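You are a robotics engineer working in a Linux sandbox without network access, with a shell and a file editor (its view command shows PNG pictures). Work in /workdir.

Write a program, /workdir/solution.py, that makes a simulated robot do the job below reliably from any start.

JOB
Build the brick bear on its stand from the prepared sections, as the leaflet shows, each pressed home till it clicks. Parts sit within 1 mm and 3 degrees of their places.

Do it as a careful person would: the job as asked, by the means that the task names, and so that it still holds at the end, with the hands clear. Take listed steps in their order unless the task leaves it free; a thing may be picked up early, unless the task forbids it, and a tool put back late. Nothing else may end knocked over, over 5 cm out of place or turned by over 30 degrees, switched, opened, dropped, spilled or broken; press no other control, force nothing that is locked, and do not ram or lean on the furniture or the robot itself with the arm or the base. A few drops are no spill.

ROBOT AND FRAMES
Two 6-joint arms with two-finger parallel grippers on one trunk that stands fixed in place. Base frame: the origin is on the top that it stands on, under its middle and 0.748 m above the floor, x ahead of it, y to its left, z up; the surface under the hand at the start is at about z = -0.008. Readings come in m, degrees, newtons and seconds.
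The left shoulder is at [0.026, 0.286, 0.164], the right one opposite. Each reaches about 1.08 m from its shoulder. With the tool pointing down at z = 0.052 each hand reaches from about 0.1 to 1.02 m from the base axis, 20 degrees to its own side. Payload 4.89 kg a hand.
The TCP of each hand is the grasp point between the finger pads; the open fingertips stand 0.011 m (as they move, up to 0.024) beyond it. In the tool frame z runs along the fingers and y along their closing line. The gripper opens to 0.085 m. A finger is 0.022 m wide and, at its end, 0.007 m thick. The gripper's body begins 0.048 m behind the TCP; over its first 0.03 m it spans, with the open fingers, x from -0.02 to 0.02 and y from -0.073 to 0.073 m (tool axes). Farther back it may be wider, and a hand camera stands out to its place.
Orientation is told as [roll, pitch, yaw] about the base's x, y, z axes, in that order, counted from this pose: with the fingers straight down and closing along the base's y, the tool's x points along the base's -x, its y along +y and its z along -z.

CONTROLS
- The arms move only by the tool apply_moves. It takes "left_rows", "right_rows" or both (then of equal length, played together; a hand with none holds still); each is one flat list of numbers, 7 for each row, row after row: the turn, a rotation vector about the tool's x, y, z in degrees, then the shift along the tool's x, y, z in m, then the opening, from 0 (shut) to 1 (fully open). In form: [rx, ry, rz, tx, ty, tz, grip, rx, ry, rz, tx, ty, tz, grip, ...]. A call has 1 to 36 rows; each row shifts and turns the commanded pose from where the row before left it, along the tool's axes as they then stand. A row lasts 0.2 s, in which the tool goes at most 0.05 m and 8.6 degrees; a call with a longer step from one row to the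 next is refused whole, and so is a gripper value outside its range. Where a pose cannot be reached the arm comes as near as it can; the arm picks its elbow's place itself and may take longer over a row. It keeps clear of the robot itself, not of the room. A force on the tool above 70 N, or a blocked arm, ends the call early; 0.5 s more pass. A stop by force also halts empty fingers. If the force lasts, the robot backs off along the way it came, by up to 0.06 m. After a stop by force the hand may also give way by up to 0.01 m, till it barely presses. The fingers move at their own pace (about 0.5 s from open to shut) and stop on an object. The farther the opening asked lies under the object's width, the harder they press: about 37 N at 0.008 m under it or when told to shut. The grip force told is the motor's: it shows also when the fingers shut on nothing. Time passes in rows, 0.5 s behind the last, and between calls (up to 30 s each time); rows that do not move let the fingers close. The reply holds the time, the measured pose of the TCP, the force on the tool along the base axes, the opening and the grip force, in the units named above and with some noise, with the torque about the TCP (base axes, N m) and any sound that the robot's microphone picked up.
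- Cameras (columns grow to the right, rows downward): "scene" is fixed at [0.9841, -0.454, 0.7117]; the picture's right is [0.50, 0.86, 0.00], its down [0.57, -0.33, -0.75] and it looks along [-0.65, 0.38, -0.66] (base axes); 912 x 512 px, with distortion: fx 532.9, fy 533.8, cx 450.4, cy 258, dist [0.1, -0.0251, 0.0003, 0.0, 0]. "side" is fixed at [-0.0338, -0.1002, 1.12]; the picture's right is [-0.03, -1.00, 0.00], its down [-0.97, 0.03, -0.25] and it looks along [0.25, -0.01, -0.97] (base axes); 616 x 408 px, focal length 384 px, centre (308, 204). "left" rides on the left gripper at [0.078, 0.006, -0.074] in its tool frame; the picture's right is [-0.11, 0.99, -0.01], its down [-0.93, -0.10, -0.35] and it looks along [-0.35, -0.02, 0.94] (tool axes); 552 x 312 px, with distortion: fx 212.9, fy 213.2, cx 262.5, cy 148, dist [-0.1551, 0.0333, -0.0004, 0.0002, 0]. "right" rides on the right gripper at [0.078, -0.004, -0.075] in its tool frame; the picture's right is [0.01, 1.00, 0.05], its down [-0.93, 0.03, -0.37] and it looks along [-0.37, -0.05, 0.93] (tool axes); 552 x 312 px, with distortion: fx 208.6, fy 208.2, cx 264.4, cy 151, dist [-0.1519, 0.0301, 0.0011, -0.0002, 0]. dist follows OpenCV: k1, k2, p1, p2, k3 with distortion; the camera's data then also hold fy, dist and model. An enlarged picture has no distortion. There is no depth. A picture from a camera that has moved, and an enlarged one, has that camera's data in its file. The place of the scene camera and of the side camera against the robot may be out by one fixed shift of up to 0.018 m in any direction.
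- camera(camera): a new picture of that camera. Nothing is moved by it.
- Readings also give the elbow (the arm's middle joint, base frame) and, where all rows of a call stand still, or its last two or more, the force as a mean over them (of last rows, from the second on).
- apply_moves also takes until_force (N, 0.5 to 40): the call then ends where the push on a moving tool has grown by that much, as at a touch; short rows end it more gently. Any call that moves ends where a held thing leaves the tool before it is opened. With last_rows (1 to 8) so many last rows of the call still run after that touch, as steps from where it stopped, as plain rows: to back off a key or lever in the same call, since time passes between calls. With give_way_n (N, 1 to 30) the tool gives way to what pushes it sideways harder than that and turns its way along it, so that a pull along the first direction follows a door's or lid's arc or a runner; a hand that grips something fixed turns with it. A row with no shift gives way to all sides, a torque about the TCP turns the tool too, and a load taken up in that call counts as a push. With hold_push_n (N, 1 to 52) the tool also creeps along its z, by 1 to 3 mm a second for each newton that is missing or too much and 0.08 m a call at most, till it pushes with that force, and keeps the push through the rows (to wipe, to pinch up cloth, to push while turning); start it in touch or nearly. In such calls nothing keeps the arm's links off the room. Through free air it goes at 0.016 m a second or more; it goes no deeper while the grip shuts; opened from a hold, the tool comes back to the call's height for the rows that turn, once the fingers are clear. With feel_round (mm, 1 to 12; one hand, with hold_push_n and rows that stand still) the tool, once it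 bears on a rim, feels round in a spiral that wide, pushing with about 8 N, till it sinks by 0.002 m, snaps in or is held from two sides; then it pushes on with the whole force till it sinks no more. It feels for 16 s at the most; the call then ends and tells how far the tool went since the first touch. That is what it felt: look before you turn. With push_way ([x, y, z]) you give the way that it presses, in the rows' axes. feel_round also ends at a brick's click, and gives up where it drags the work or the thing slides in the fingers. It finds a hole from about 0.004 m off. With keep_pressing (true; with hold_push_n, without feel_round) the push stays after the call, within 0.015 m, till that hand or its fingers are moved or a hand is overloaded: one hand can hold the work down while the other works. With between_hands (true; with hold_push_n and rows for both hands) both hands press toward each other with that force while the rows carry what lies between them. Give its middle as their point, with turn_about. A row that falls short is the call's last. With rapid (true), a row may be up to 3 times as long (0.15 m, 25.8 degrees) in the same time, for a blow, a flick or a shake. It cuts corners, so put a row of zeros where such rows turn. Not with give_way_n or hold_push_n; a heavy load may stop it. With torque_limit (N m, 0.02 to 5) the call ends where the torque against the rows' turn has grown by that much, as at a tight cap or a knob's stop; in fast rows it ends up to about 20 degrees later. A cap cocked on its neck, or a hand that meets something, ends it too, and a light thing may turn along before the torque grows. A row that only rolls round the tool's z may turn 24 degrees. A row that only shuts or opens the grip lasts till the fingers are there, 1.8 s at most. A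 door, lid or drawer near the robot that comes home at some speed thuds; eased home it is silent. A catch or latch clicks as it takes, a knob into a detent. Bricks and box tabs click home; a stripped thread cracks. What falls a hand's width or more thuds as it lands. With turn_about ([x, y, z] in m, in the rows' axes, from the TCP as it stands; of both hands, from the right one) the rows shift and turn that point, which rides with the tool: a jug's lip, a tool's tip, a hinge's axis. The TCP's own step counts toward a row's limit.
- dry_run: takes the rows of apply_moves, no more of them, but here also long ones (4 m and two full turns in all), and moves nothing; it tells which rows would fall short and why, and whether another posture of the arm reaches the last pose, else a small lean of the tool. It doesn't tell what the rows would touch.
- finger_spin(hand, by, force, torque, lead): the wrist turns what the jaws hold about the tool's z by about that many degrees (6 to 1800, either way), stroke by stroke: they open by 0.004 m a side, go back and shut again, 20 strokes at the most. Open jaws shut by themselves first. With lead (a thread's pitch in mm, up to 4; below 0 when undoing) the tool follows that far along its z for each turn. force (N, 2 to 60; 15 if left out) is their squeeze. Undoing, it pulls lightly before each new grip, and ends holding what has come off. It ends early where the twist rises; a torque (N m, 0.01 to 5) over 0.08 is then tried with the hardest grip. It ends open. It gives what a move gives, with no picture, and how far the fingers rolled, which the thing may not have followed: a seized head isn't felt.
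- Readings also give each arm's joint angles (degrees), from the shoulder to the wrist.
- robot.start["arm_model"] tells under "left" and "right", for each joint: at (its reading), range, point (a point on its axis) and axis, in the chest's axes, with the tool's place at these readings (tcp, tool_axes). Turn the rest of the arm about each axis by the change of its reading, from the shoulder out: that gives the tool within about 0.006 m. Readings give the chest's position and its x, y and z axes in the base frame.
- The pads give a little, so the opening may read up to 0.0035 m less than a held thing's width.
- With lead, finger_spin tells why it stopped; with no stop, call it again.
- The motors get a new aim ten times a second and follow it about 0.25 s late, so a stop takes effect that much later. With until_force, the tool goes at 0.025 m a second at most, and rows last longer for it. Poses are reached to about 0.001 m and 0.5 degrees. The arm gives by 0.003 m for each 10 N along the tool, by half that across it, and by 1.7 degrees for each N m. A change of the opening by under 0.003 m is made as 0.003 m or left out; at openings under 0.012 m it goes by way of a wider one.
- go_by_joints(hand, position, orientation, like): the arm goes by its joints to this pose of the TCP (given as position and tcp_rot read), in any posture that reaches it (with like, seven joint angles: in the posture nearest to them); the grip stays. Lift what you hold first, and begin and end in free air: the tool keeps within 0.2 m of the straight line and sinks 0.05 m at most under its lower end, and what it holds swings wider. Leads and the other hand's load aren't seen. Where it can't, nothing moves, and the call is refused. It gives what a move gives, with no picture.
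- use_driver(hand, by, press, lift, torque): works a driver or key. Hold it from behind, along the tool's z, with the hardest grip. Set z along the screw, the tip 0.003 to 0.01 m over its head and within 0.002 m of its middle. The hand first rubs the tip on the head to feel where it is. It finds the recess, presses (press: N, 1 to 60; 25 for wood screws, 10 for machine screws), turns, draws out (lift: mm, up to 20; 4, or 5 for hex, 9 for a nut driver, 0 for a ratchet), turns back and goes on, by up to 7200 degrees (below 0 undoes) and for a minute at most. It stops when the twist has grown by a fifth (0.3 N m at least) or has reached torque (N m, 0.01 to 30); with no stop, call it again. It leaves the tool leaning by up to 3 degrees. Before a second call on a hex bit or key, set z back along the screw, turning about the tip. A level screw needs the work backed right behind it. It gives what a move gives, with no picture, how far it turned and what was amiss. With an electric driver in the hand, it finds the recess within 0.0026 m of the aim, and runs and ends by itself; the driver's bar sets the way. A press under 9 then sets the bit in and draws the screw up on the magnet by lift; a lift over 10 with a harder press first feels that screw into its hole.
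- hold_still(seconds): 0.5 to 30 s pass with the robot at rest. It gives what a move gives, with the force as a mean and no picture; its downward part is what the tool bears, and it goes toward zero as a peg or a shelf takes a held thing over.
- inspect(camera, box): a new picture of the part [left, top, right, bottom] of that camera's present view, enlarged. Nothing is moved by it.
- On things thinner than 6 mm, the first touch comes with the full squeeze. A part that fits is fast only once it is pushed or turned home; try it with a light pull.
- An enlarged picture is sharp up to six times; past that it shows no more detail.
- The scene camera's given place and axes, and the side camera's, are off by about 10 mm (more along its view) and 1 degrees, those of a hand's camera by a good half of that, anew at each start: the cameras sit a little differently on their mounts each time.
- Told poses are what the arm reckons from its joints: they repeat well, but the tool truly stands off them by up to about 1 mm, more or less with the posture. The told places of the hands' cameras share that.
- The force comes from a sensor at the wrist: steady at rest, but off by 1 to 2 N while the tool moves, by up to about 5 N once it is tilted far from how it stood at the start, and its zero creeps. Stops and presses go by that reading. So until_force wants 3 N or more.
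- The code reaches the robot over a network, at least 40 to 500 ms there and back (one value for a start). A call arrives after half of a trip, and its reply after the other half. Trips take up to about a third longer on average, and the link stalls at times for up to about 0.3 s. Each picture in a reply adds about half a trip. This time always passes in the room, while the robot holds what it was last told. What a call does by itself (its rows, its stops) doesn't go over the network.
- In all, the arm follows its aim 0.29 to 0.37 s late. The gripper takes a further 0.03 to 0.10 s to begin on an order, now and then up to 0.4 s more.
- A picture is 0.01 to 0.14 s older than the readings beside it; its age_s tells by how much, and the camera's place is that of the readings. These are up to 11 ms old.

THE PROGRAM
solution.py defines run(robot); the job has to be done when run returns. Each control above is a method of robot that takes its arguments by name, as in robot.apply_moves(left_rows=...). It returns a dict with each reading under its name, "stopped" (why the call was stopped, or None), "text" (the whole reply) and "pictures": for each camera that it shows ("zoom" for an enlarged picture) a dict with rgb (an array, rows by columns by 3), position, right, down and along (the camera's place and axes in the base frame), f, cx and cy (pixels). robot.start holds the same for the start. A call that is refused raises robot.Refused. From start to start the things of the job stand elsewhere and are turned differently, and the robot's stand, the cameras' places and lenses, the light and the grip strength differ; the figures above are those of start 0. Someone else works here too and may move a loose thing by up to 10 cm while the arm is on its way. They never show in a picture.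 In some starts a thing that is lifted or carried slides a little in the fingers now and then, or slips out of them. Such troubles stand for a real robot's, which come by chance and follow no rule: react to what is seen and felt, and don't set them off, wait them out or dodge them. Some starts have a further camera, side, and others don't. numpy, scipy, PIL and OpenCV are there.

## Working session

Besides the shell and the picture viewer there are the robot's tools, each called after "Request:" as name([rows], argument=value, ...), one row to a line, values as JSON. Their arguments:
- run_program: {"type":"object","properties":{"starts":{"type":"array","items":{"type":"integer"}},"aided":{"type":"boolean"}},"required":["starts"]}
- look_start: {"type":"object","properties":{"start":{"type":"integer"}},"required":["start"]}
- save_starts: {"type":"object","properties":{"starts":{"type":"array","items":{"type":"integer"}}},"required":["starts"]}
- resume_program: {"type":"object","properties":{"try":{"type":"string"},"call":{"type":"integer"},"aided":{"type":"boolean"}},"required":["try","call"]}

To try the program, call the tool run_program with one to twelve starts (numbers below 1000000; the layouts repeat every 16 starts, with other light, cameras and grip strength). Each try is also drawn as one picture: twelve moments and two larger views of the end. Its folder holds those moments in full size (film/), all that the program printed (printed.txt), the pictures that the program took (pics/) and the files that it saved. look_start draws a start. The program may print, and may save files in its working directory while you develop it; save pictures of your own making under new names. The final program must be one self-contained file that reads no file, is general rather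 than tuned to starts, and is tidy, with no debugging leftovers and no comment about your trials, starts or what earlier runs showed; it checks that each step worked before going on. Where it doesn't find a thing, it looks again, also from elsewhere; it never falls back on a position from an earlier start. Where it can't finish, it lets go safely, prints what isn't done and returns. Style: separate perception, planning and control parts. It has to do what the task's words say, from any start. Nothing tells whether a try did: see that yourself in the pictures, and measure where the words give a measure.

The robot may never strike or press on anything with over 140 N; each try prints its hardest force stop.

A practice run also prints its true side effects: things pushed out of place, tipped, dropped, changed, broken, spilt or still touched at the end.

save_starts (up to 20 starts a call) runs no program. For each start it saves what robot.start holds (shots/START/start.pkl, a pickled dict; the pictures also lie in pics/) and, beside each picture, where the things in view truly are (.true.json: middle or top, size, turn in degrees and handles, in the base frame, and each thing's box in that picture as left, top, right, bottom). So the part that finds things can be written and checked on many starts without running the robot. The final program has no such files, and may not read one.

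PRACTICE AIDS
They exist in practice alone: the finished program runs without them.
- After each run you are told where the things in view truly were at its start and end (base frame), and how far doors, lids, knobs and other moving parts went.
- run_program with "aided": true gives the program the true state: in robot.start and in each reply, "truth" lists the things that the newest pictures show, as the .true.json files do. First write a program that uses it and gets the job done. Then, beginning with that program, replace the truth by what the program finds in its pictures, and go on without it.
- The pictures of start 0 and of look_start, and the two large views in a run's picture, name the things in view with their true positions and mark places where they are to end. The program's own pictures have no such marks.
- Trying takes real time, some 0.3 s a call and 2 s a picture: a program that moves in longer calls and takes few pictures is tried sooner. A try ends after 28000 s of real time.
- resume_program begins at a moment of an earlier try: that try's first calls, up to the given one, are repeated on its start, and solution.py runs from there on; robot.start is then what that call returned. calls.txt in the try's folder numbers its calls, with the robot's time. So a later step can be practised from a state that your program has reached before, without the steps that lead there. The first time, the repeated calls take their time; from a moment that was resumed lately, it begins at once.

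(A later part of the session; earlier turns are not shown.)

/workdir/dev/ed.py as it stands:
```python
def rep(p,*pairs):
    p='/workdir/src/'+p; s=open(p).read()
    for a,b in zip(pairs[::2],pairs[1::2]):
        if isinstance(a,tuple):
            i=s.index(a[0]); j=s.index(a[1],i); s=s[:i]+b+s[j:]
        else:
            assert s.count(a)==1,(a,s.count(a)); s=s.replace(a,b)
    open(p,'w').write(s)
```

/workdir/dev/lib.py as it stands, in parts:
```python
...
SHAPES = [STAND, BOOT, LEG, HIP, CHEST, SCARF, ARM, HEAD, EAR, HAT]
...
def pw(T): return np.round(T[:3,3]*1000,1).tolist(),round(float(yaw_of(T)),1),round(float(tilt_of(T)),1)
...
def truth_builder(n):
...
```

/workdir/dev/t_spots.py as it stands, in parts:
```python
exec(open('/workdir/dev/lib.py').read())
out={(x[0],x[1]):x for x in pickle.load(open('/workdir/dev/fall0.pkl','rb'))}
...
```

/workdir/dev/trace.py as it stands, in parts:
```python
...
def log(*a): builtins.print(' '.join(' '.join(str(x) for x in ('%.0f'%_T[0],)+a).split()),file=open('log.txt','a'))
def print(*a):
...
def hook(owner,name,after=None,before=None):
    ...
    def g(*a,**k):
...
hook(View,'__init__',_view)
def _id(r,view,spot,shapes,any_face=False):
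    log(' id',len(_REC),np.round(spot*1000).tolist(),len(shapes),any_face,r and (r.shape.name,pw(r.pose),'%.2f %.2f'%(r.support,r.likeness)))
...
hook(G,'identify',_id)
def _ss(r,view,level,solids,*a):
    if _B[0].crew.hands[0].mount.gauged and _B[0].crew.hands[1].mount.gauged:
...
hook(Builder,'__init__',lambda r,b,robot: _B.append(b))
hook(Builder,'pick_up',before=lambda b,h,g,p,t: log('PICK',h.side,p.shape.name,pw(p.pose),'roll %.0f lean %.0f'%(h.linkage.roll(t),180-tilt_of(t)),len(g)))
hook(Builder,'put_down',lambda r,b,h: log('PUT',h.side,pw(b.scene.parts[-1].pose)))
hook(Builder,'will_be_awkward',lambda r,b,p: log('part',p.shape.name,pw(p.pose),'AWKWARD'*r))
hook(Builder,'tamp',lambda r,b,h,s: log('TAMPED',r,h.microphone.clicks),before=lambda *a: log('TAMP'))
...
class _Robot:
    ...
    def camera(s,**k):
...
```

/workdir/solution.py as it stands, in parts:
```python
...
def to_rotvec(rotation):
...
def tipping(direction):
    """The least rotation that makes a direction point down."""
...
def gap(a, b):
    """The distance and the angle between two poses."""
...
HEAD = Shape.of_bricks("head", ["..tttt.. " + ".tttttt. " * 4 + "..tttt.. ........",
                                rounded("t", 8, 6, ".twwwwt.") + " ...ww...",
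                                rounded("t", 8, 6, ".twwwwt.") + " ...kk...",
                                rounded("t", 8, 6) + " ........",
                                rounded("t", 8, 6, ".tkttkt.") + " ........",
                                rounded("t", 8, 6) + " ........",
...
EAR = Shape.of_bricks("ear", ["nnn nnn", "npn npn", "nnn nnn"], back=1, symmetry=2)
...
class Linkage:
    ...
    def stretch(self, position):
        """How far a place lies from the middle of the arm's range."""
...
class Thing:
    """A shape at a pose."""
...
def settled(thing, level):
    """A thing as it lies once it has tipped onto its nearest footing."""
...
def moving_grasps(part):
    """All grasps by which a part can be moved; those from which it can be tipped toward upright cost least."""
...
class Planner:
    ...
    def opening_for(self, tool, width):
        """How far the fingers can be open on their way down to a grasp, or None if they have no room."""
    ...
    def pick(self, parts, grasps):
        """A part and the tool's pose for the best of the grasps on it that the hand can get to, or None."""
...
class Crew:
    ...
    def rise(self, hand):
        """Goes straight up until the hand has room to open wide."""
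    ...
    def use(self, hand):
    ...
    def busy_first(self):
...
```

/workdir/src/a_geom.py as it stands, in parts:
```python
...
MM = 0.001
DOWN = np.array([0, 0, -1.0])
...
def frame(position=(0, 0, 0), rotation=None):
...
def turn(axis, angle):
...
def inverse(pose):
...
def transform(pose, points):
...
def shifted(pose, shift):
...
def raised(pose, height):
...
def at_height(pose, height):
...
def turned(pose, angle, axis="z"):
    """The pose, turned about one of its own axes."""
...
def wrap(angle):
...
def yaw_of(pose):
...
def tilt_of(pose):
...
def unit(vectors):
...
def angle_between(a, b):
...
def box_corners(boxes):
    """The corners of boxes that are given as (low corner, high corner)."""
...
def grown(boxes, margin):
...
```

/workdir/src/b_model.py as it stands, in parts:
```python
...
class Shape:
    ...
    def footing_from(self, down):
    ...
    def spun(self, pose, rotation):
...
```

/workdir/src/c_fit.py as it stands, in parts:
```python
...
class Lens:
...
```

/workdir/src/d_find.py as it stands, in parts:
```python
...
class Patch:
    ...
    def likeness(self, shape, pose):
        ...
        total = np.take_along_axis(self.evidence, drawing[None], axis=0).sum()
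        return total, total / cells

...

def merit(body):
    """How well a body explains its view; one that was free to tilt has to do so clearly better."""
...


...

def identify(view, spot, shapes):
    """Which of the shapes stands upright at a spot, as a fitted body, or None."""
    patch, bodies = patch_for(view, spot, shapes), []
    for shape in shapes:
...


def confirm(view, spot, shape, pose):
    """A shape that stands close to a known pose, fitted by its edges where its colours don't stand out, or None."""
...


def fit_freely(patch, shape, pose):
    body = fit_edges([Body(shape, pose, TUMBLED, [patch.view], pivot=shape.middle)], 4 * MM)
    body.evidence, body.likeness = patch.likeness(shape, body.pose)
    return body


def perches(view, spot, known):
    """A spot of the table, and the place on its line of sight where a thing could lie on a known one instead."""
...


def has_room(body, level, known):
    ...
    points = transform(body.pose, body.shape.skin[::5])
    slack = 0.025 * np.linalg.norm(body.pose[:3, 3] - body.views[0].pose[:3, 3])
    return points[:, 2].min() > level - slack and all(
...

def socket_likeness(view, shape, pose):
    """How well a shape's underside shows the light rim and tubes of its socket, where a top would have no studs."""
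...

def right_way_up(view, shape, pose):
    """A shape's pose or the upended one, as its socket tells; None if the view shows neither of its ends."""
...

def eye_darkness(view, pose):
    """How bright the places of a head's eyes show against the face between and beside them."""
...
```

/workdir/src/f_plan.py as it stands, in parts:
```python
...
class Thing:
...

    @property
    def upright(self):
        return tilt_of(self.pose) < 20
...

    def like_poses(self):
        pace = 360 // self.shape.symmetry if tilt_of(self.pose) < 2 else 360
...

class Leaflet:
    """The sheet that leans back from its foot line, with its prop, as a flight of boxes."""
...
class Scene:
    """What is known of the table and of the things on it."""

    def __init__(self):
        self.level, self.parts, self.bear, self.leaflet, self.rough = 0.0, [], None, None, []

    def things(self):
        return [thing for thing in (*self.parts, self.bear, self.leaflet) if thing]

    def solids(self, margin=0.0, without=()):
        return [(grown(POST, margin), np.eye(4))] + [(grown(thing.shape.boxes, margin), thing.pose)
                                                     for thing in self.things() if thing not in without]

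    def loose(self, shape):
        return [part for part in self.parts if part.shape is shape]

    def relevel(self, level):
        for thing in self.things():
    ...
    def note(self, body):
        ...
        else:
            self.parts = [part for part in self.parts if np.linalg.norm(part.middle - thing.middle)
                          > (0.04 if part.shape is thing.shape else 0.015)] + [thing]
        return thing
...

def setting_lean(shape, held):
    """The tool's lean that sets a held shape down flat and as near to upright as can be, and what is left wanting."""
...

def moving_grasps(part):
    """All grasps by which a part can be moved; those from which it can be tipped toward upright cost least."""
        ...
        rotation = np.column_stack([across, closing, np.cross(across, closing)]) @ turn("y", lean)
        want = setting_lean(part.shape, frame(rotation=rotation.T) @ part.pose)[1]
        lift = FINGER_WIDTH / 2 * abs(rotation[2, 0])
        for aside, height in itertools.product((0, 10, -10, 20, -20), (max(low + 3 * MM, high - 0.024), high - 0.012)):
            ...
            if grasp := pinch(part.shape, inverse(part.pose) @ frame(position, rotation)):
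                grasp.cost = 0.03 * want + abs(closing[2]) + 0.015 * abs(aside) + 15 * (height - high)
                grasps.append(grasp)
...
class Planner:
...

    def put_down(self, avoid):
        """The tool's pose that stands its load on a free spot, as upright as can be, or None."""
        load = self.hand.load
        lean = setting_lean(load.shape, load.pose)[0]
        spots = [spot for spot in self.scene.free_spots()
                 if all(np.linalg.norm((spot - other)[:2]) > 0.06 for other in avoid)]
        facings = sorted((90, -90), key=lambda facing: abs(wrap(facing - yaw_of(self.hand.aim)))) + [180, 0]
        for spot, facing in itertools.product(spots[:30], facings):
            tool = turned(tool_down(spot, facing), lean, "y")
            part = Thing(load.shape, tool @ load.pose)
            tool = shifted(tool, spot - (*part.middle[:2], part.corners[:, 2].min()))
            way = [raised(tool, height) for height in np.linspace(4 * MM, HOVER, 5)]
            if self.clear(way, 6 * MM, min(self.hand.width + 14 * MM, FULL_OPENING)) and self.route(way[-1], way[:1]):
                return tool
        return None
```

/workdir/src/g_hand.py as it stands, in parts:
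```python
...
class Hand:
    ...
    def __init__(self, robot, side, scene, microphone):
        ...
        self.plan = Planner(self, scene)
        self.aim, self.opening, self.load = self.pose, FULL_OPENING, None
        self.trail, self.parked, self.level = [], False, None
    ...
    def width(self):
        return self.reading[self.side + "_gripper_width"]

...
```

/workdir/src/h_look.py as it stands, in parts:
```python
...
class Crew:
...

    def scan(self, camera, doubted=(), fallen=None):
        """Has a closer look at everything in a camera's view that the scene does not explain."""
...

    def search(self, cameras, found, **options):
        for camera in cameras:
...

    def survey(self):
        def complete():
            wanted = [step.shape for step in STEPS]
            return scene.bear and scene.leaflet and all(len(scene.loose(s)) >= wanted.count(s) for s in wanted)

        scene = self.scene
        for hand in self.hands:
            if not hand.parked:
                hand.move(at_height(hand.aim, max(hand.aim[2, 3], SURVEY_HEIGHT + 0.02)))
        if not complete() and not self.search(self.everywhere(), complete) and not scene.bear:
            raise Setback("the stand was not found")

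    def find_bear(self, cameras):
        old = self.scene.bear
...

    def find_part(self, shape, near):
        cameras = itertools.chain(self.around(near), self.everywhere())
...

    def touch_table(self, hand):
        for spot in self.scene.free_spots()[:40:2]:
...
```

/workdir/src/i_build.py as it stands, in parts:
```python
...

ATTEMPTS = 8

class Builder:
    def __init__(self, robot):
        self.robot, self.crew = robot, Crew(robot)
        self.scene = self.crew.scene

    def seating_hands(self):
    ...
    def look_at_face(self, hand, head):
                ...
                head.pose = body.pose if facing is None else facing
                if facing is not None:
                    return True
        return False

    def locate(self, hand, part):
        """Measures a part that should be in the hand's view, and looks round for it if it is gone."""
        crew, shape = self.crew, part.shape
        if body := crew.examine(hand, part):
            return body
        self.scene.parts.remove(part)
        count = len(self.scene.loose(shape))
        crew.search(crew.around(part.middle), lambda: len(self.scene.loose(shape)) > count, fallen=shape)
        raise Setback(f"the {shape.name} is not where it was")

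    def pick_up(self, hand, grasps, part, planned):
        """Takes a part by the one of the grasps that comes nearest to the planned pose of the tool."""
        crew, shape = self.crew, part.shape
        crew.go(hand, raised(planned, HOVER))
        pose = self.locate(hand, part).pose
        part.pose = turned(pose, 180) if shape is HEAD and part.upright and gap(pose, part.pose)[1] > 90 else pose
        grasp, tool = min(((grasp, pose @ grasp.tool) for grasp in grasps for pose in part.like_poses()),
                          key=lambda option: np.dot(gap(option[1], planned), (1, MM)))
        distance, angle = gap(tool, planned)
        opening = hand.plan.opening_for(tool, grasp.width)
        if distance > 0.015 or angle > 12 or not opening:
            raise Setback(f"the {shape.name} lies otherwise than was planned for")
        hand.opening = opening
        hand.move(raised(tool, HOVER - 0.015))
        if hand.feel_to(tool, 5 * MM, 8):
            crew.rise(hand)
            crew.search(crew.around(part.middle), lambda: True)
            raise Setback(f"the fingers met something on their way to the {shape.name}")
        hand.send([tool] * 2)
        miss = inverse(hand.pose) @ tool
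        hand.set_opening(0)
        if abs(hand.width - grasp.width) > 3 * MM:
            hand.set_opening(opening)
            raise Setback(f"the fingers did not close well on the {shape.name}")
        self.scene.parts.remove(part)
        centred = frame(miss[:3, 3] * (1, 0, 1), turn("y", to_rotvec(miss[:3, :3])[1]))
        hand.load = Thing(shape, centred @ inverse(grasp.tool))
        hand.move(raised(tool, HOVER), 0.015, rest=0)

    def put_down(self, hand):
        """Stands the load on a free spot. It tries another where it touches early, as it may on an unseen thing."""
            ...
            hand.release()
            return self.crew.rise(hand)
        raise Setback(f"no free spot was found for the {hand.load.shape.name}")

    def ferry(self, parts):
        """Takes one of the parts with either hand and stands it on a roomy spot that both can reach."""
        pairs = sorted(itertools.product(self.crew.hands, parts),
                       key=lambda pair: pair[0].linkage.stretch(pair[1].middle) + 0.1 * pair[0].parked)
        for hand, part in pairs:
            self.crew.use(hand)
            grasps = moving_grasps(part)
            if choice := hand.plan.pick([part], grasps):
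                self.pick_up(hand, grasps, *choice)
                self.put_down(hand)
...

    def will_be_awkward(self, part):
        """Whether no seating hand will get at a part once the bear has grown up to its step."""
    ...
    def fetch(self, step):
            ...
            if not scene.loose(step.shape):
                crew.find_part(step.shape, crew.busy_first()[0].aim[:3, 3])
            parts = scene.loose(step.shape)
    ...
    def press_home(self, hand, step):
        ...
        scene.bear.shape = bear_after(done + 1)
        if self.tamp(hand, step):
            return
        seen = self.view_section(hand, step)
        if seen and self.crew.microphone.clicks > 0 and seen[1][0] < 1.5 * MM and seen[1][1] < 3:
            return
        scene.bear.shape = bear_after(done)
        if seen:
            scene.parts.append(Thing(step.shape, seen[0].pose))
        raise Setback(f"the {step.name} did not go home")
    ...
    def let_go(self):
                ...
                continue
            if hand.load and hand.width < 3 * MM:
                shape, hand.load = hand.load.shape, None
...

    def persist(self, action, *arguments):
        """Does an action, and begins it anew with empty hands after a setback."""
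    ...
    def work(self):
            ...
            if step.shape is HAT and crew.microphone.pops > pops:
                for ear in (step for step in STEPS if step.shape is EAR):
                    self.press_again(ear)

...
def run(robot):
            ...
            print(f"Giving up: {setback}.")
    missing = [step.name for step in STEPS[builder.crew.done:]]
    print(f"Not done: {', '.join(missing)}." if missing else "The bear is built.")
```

```bash
cd /workdir && python3 - <<'EOF'
exec(open('/workdir/dev/ed.py').read())
rep('d_find.py',
'''        return total, total / cells''','''        return total / (self.view.pose[2, 3] - self.centre[2]) ** 2, total / cells''',
'''def identify(view, spot, shapes):''','''def identify(view, spot, shapes, known=()):''',
'''    patch, bodies = patch_for(view, spot, shapes), []''','''    patch, bodies = patch_for(view, spot, shapes, known), []''',
('def confirm(','def perches'),'''def confirm(view, spot, thing):
    """A thing that is close to its known pose, fitted by its edges where its colours don't stand out, or None."""
    patch = patch_for(view, spot, [thing.shape])
    fit = fit_on_table if thing.stands_at(spot[2]) else fit_freely
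    bodies = [fit(patch, thing.shape, shifted(thing.pose, (x * MM, y * MM, 0)))
              for x, y in ((0, 0), (5, 0), (-5, 0), (0, 5), (0, -5))]
    body = max(bodies, key=lambda body: body.support)
    return body if body.support > (0.5 if body.likeness > 0.5 else 0.65) else None


''',
'''def merit(body):''','''def fit_freely(patch, shape, pose):
    body = fit_edges([Body(shape, pose, TUMBLED, [patch.view], pivot=shape.middle)], 4 * MM)
    body.evidence, body.likeness = patch.likeness(shape, body.pose)
    return body


def merit(body):''',
'''    slack = 0.025 * np.linalg''','''    slack = 2 * MM + 0.025 * np.linalg''',
'''def socket_likeness''','''def recognise(view, spot, shapes, fallen, known, guesses=()):
    """What shows at a spot: one of the shapes standing upright, or one of the fallen ones lying in any way."""
    if not fallen:
        return identify(view, spot, shapes)
    bodies = [identify(view, spot, shapes, known)]
    view.screens += [(thing.shape.boxes, thing.pose) for thing in known]
    bodies += [identify_fallen(view, spot, shape, known, guesses) for shape in fallen]
    return max(filter(None, bodies), key=merit, default=None)


def socket_likeness''',
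('def right_way_up','def eye_darkness'),'''def right_way_up(body, believed):
    """A body's pose or the upended one, as its socket tells, or as was believed if neither of its ends shows."""
    view, shape, pose = body.views[0], body.shape, body.pose
    if shape not in SOCKETS:
        return pose
    upended = shape.spun(pose, turn("y", 180))
    above = unit(transform(inverse(pose), view.pose[:3, 3]) - shape.middle)[2]
    if abs(above) < 0.4:
        return pose if pose[:3, 2] @ believed[:3, 2] > 0 else upended
    facing, away = (upended, pose) if above > 0 else (pose, upended)
    return facing if socket_likeness(view, shape, facing) > 0.47 else away


''')
rep('f_plan.py',
('''    @property
    def upright(self):''','''    @property
    def corners'''),'',
('    def like_poses','class Leaflet'),'''    def stands_at(self, level):
        return tilt_of(self.pose) < 2 and abs(self.pose[2, 3] - level) < 3 * MM

    def like_poses(self):
        pace = 360 // self.shape.symmetry if tilt_of(self.pose) < 2 else 360
        return [turned(self.pose, angle) for angle in range(0, 360, pace)]


''',
'''    """What is known of the table and of the things on it."""

    def __init__(self):
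        self.level, self.parts, self.bear, self.leaflet, self.rough = 0.0, [], None, None, []

    def things(self):
        return [thing for thing in (*self.parts, self.bear, self.leaflet) if thing]

    def solids(self, margin=0.0, without=()):
        return [(grown(POST, margin), np.eye(4))] + [(grown(thing.shape.boxes, margin), thing.pose)
                                                     for thing in self.things() if thing not in without]
''','''    """What is known of the table and of the things on it.

    The upset shapes are those that may no longer stand upright, each with the point where it was last seen.
    """

    def __init__(self):
        self.level, self.parts, self.bear, self.leaflet, self.rough, self.upset = 0.0, [], None, None, [], {}

    def things(self, without=()):
        return [thing for thing in (*self.parts, self.bear, self.leaflet) if thing and thing not in without]

    def solids(self, margin=0.0, without=()):
        return [(grown(POST, margin), np.eye(4))] + [(grown(thing.shape.boxes, margin), thing.pose)
                                                     for thing in self.things(without)]
''',
'''    def relevel(self''','''    def doubt(self, thing):
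        self.upset[thing.shape] = np.append(thing.middle[:2], self.level)

    def relevel(self''',
'''            self.parts = [part for part in self.parts if np.linalg.norm(part.middle - thing.middle)
                          > (0.04 if part.shape is thing.shape else 0.015)] + [thing]''',
'''            same = body.shape.radius if body.shape in self.upset else 0.04
            self.parts = [part for part in self.parts if np.linalg.norm(part.middle - thing.middle)
                          > (same if part.shape is thing.shape else 0.015)] + [thing]''',
('def setting_lean','def moving_grasps'),'''def setting_leans(shape, held):
    """The tool's leans for setting a held shape down, each with a cost: low if it lands gently and nearly upright."""
    def cost(lean):
        downs = [(turn("y", lean + miss) @ held[:3, :3])[2] for miss in (0, -7, 7)]
        footings = np.array([shape.footing_from(down) for down in downs])
        return (angle_between(footings, DOWN) + 1.5 * angle_between(footings, downs[0])).max()

    flat = np.degrees(np.arctan2(*(shape.footings @ held[:3, :3].T)[:, ::2].T))
    return sorted((cost(lean), lean) for lean in {*LEANS, *np.clip(np.round(-flat), min(LEANS), max(LEANS))})


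''',
'''        want = setting_lean(part.shape, frame(rotation=rotation.T) @ part.pose)[1]
''','''        landing, _ = setting_leans(part.shape, frame(rotation=rotation.T) @ part.pose)[0]
        cost = 0.03 * landing + abs(closing[2]) + 0.5 * abs(closing @ part.pose[:3, 2])
''',
'''grasp.cost = 0.03 * want + abs(closing[2]) + 0.015''','''grasp.cost = cost + 0.015''')
s=open('src/f_plan.py').read(); i=s.index('    def put_down(self, avoid)')
open('src/f_plan.py','w').write(s[:i]+'''    def put_down(self, avoid):
        """The tool's pose that sets its load on a free spot, as upright as can be, or None."""
        load, opening = self.hand.load, min(self.hand.width + 14 * MM, FULL_OPENING)
        leans = [lean for _, lean in setting_leans(load.shape, load.pose)]
        spots = [spot for spot in self.scene.free_spots()
                 if all(np.linalg.norm((spot - other)[:2]) > 0.06 for other in avoid)]
        facings = sorted((90, -90), key=lambda facing: abs(wrap(facing - yaw_of(self.hand.aim)))) + [180, 0]
        corners = np.vstack([load.corners, box_corners(finger_boxes(self.hand.width))])
        for lean, spot, facing in itertools.product(leans, spots[:10] + spots[10:100:5], facings):
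            tool = turned(tool_down(spot, facing), lean, "y")
            tool = shifted(tool, spot - (*transform(tool, load.middle)[:2], transform(tool, corners)[:, 2].min()))
            way = [raised(tool, height) for height in np.linspace(4 * MM, HOVER, 5)]
            if self.clear(way, 6 * MM, opening) and self.route(way[-1], way[:1]):
                return tool
        return None
''')
rep('h_look.py',
('    def scan(self','    def search(self'),'''    def missing(self):
        """The shapes of which fewer are known than are still needed."""
        wanted = [step.shape for step in STEPS[self.done:]]
        have = [thing.shape for thing in self.scene.parts + [hand.load for hand in self.hands] if thing]
        return [shape for shape in dict.fromkeys(wanted) if have.count(shape) < wanted.count(shape)]

    def scan(self, camera, doubted=()):
        """Has a closer look at everything in a camera's view that the scene does not explain."""
        scene, view, tried = self.scene, camera.look(), []
        if not scene.leaflet and view.pose[0, 2] > 0.2 and (ends := find_leaflet_foot(view, scene.level)) is not None:
            scene.note_leaflet(view, ends)
        view.screens += scene.solids(without=[scene.bear, *scene.parts])
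        shapes = [bear_after(self.done), *dict.fromkeys(step.shape for step in STEPS[self.done:])]
        for _ in range(24):
            fallen = [shape for shape in self.missing() if shape in scene.upset]
            known = scene.things(without=[scene.leaflet, *doubted])
            spots = [spot for shape in fallen for spot in likely_spots(view, scene.upset[shape], shape, known)]
            spots += strange_spots(view, scene.level, scene.solids(8 * MM, doubted))
            spots = [spot for spot in spots if all(np.linalg.norm(spot - other) > 0.02 for other in tried)]
            if not spots:
                break
            tried.append(spots[0])
            if body := recognise(camera.look(spots[:1], 0.09), spots[0], shapes, fallen, known):
                if body.shape in scene.upset:
                    body.pose = right_way_up(body, body.pose)
                scene.note(body)

''',
('''    def survey(self):''','''    def find_bear'''),'''    def survey(self):
        def complete():
            return scene.bear and scene.leaflet and not self.missing()

        scene = self.scene
        for hand in self.hands:
            if not hand.parked:
                hand.move(at_height(hand.aim, max(hand.aim[2, 3], SURVEY_HEIGHT + 0.02)))
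        if not complete() and not self.search(self.everywhere(), complete) and not scene.bear:
            raise Setback("the stand was not found")

''',
('    def find_part','    def touch_table'),'''    def look_for(self, lost):
        """Looks round for a part that is no longer where it was."""
        self.scene.doubt(lost)
        self.search(self.around(self.scene.upset[lost.shape]), lambda: lost.shape not in self.missing())

    def find_part(self, shape):
        near = self.scene.upset.setdefault(shape, np.append(WORK_AREA.mean(axis=0), self.scene.level))
        if not self.search(itertools.chain(self.around(near), self.everywhere()), lambda: self.scene.loose(shape)):
            raise Setback(f"no loose {shape.name} was found")

    def examine(self, hand, thing):
        """Looks closely at a thing that is meant to be in the hand's view, and fits it there."""
        scene = self.scene
        view = hand.look(thing.corners, 18 * MM if hand.mount.gauged else 30 * MM)
        view.screens += scene.solids(without=[thing])
        spot, fallen = view.onto_level(view.project(thing.middle), scene.level), scene.upset.keys() & [thing.shape]
        body = (recognise(view, spot, [thing.shape], fallen, scene.things([thing, scene.leaflet]), [thing.pose])
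                or confirm(view, spot, thing))
        if body and fallen:
            body.pose = right_way_up(body, thing.pose)
        return body

''')
EOF
grep -n "upright\|settled" src/*.py | grep -v '"""'
```

```text
src/b_model.py:64:    def settled(self, pose, level):
src/d_find.py:222:    flat = [shape.settled(body.pose, spot[2]) for body in bodies]
src/f_plan.py:52:    The upset shapes are those that may no longer stand upright, each with the point where it was last seen.
src/i_build.py:58:        part.pose = turned(pose, 180) if shape is HEAD and part.upright and gap(pose, part.pose)[1] > 90 else pose
src/i_build.py:99:            self.scene.parts.append(settled(Thing(hand.load.shape, hand.pose @ hand.load.pose), self.scene.level))
src/i_build.py:141:                         if part.upright and (part.shape is not HEAD or self.look_at_face(hand, part))]
```

```bash
cd /workdir && python3 - <<'EOF'
exec(open('/workdir/dev/ed.py').read())
rep('i_build.py',
'''                if facing is not None:
                    return True
        return False''','''                standing = head.stands_at(self.scene.level)
                if facing is not None or not standing:
                    return standing
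        return False''',
('    def locate(','    def will_be_awkward'),'''    def locate(self, hand, part):
        """Measures a part that should be in the hand's view, and looks round for it if it is gone."""
        if body := self.crew.examine(hand, part):
            return body
        self.scene.parts.remove(part)
        self.crew.look_for(part)
        raise Setback(f"the {part.shape.name} is not where it was")

    def aim_at(self, hand, part, planned, grasps):
        """Measures a part from above, and gives the grasp and the tool's pose that come nearest to the planned one."""
        self.crew.go(hand, raised(planned, HOVER))
        before, part.pose = part.pose, self.locate(hand, part).pose
        if part.shape is HEAD and tilt_of(before) < 2 and gap(turned(part.pose, 180), before)[1] < 30:
            part.pose = turned(part.pose, 180)
        options = [(grasp, pose @ grasp.tool) for grasp in grasps or moving_grasps(part) for pose in part.like_poses()]
        for grasp, tool in sorted(options, key=lambda option: np.dot(gap(option[1], planned), (1, MM))):
            distance, angle = gap(tool, planned)
            if distance < 0.015 and angle < 12 and (opening := hand.plan.opening_for(tool, grasp.width)):
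                hand.opening = opening
                return grasp, tool
        raise Setback(f"the {part.shape.name} lies otherwise than was planned for")

    def pick_up(self, hand, part, planned, grasps=None):
        """Takes a part by one of the given grasps, or by any that will move it."""
        crew, shape = self.crew, part.shape
        grasp, tool = self.aim_at(hand, part, planned, grasps)
        hand.move(raised(tool, HOVER - 0.015))
        if hand.feel_to(tool, 5 * MM, 8):
            self.scene.doubt(part)
            crew.rise(hand)
            crew.search(crew.around(part.middle), lambda: True)
            raise Setback(f"the fingers met something on their way to the {shape.name}")
        hand.send([tool] * 2)
        miss, opening = inverse(hand.pose) @ tool, hand.opening
        hand.set_opening(0)
        if abs(hand.width - grasp.width) > 3 * MM:
            self.scene.doubt(part)
            hand.set_opening(opening)
            raise Setback(f"the fingers did not close well on the {shape.name}")
        self.scene.parts.remove(part)
        centred = frame(miss[:3, 3] * (1, 0, 1), turn("y", to_rotvec(miss[:3, :3])[1]))
        hand.load, hand.taken_at = Thing(shape, centred @ inverse(grasp.tool)), tool
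        hand.move(raised(tool, HOVER), 0.015, rest=0)

    def put_down(self, hand):
        """Sets the load on a free spot, or else back where it was. An early touch may be one on an unseen thing."""
        shape, avoid = hand.load.shape, [hand.aim[:3, 3]]
        for last_try in (False, False, True):
            hand.check_load()
            tool = hand.plan.put_down(avoid)
            tool = hand.taken_at if tool is None else tool
            self.crew.go(hand, raised(tool, HOVER))
            if not hand.feel_to(raised(tool, 12 * MM), 5 * MM, 6):
                hand.feel_to(raised(tool, -4 * MM), 1 * MM, 4)
                break
            if last_try or hand.width < 3 * MM:
                break
            hand.move(raised(tool, HOVER), 0.015)
            avoid.append(tool[:3, 3])
        if hand.width < 3 * MM:
            raise Setback(f"the {shape.name} slipped out of the fingers")
        self.scene.parts.append(Thing(shape, shape.settled(hand.pose @ hand.load.pose, self.scene.level)))
        hand.release()
        self.crew.rise(hand)

    def ferry(self, parts):
        """Takes one of the parts with either hand and sets it on a roomy spot that both can reach."""
        pairs = sorted(itertools.product(self.crew.hands, parts),
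                       key=lambda pair: pair[0].linkage.stretch(pair[1].middle) + 0.1 * pair[0].parked)
        for hand, part in pairs:
            self.crew.use(hand)
            if choice := hand.plan.pick([part], moving_grasps(part)):
                self.pick_up(hand, *choice)
                self.put_down(hand)
                return True
        return False

''',
'''crew.find_part(step.shape, crew.busy_first()[0].aim[:3, 3])''','''crew.find_part(step.shape)''',
'''                         if part.upright and (part''','''                         if part.stands_at(scene.level) and (part''',
'''self.pick_up(hand, grasps, *choice)''','''self.pick_up(hand, *choice, grasps)''',
'''        scene.bear.shape = bear_after(done)
        if seen:''','''        scene.bear.shape = bear_after(done)
        scene.doubt(Thing(step.shape, scene.bear.pose @ step.place))
        if seen:''',
('''            if hand.load and hand.width < 3 * MM:''','    def persist'),'''            self.crew.rise(hand)
            if hand.load:
                part = Thing(hand.load.shape, hand.aim @ hand.load.pose)
                self.scene.doubt(part)
                if hand.width > 3 * MM:
                    self.put_down(hand)
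                else:
                    hand.load, hand.opening = None, FULL_OPENING
                    self.crew.look_for(part)

''',
'ATTEMPTS = 8','ATTEMPTS = 12',
'''        self.scene = self.crew.scene
''','''        self.scene, self.loosened = self.crew.scene, []
''',
'''                if self.tamp(hand, step):
                    return
        raise Setback(f"the {step.name} may have come loose")''','''                if self.tamp(hand, step):
                    self.loosened.remove(step)
                    return''',
'''                for ear in (step for step in STEPS if step.shape is EAR):
                    self.press_again(ear)''','''                self.loosened = [step for step in STEPS if step.shape is EAR]
        for step in list(self.loosened):
            self.persist(self.press_again, step)''',
'''for step in STEPS[builder.crew.done:]]''','''for step in builder.loosened + STEPS[builder.crew.done:]]''')
rep('g_hand.py','''self.aim, self.opening, self.load = self.pose, FULL_OPENING, None''','''self.aim, self.opening, self.load, self.taken_at = self.pose, FULL_OPENING, None, None''')
s=open('dev/trace.py').read()
i=s.index('def _id('); j=s.index('def _ss(')
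s=s[:i]+'''def _id(r,view,spot,shapes,fallen,known,guesses=()):
    tr=''
    if r and view.truth:
        T=[t for t in view.truth if t['name'].endswith(r.shape.name)]; m=transform(r.pose,r.shape.middle)
        if T: t=min(T,key=lambda t:np.linalg.norm(t['centre']-m)); tr='true d%.0f t%d'%(1000*np.linalg.norm(t['centre']-m),t.get('tilt',0))
    log(' id',len(_REC),np.round(spot[:2]*1000).tolist(),len(shapes),len(fallen),r and (r.shape.name,pw(r.pose),'%.2f %.2f'%(r.support,r.likeness)),tr)
    sc=_B[0].scene
    _REC.append(dict(kind='id',truth=view.truth,t=_T[0],level=sc.level,bear=sc.bear and sc.bear.pose,parts=[(p.shape.name,p.pose) for p in sc.parts],known=[(p.shape.name,p.pose) for p in known],guesses=guesses,picture=view.picture,error=view.mount.error,gauged=view.mount.gauged,screens=view.screens[:len(view.screens)-len(known)*bool(fallen)],spot=spot,shapes=[s.name for s in shapes],fallen=[s.name for s in fallen],result=r and (r.shape.name,r.pose,r.support,r.likeness),done=_B[0].crew.done))
hook(G,'recognise',_id)
hook(G,'confirm',lambda r,*a: log(' confirm',r and (pw(r.pose),'%.2f %.2f'%(r.support,r.likeness))))
hook(G,'socket_likeness',lambda r,v,s,p: log(' socket %.2f'%r,round(tilt_of(p))))
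'''+s[j:]
s=s.replace("lambda b,h,g,p,t: log('PICK'","lambda b,h,p,t,g=(): log('PICK'")
s=s.replace("hook(Builder,'will_be","hook(Planner,'put_down',lambda r,p,a: log(' putplan',r is not None and (pw(r)[:2],round(180-tilt_of(r)),round(tilt_of(r@p.hand.load.pose)))))\nhook(Builder,'will_be",1)
open('dev/trace.py','w').write(s)
EOF
cat src/*.py dev/trace.py dev/drops.py > solution.py; python3 -m pyflakes solution.py 2>/dev/null | head; python3 - <<'EOF'
exec(open('/workdir/dev/lib.py').read())
b=truth_builder(3); sc=b.scene
for sh in SHAPES[1:]:
    row=[]
    for f in sh.footings:
        if f[2]<-.99: continue
        spot=sc.free_spots()[0]
        p=Thing(sh,sh.settled(frame(spot,turn('z',40)@tipping(f)),sc.level)); seq=[]; t0=time.time()
        for k in range(4):
            sc.parts.append(p); ch=None
            for h in b.crew.hands:
                if ch:=h.plan.pick([p],moving_grasps(p)): break
            sc.parts.remove(p)
            if not ch: seq.append('X'); break
            a=h.aim; h.aim=raised(ch[1],HOVER); h.load=Thing(sh,inverse(ch[1])@p.pose)
            w=min(moving_grasps(p),key=lambda g:sum(gap(p.pose@g.tool,ch[1]))).width; h.opening=0; h.reading=dict(h.reading); h.reading[h.side+'_gripper_width']=w
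            T=h.plan.put_down([h.aim[:3,3]]); L=h.load; h.load=None; h.aim=a; h.opening=FULL_OPENING; h.reading[h.side+'_gripper_width']=FULL_OPENING
            if T is None: seq.append('N'); break
            p=Thing(sh,sh.settled(T@L.pose,sc.level)); seq.append('%d/%d>%d'%(round(180-tilt_of(ch[1])),round(180-tilt_of(T)),round(tilt_of(p.pose))))
            if p.stands_at(sc.level): break
        row.append('%d:'%angle_between(f,DOWN)+','.join(seq))
    print(sh.name,' | '.join(dict.fromkeys(row)))
EOF
```

```text
boot 90:35/55>0 | 180:35/55>90,35/55>0 | 90:18/55>0
leg 90:35/55>0 | 180:35/55>90,35/55>0
hip piece 90:35/55>0 | 180:35/55>90,35/55>0
chest piece 90:35/55>0 | 180:35/55>90,35/55>0
scarf 90:35/55>0 | 90:0/0>90,0/0>90,0/0>90,0/0>90 | 90:59/35>0 | 180:35/55>90,35/55>0 | 90:18/55>0
arm 122:35/55>0 | 90:35/55>0 | 180:35/55>90,18/55>0 | 90:18/55>0
head 90:35/55>0 | 90:59/35>0 | 60:23/55>0 | 112:35/55>0 | 141:35/48>61,29/40>0 | 180:35/55>90,35/55>0 | 60:29/40>0 | 90:43/55>0
ear 90:35/55>0 | 180:35/55>90,35/55>0 | 90:18/55>0
hat 90:35/55>0 | 141:0/51>90,35/55>0 | 131:36/33>90,35/55>0 | 131:32/51>90,35/55>0 | 180:35/55>90,35/55>0
```

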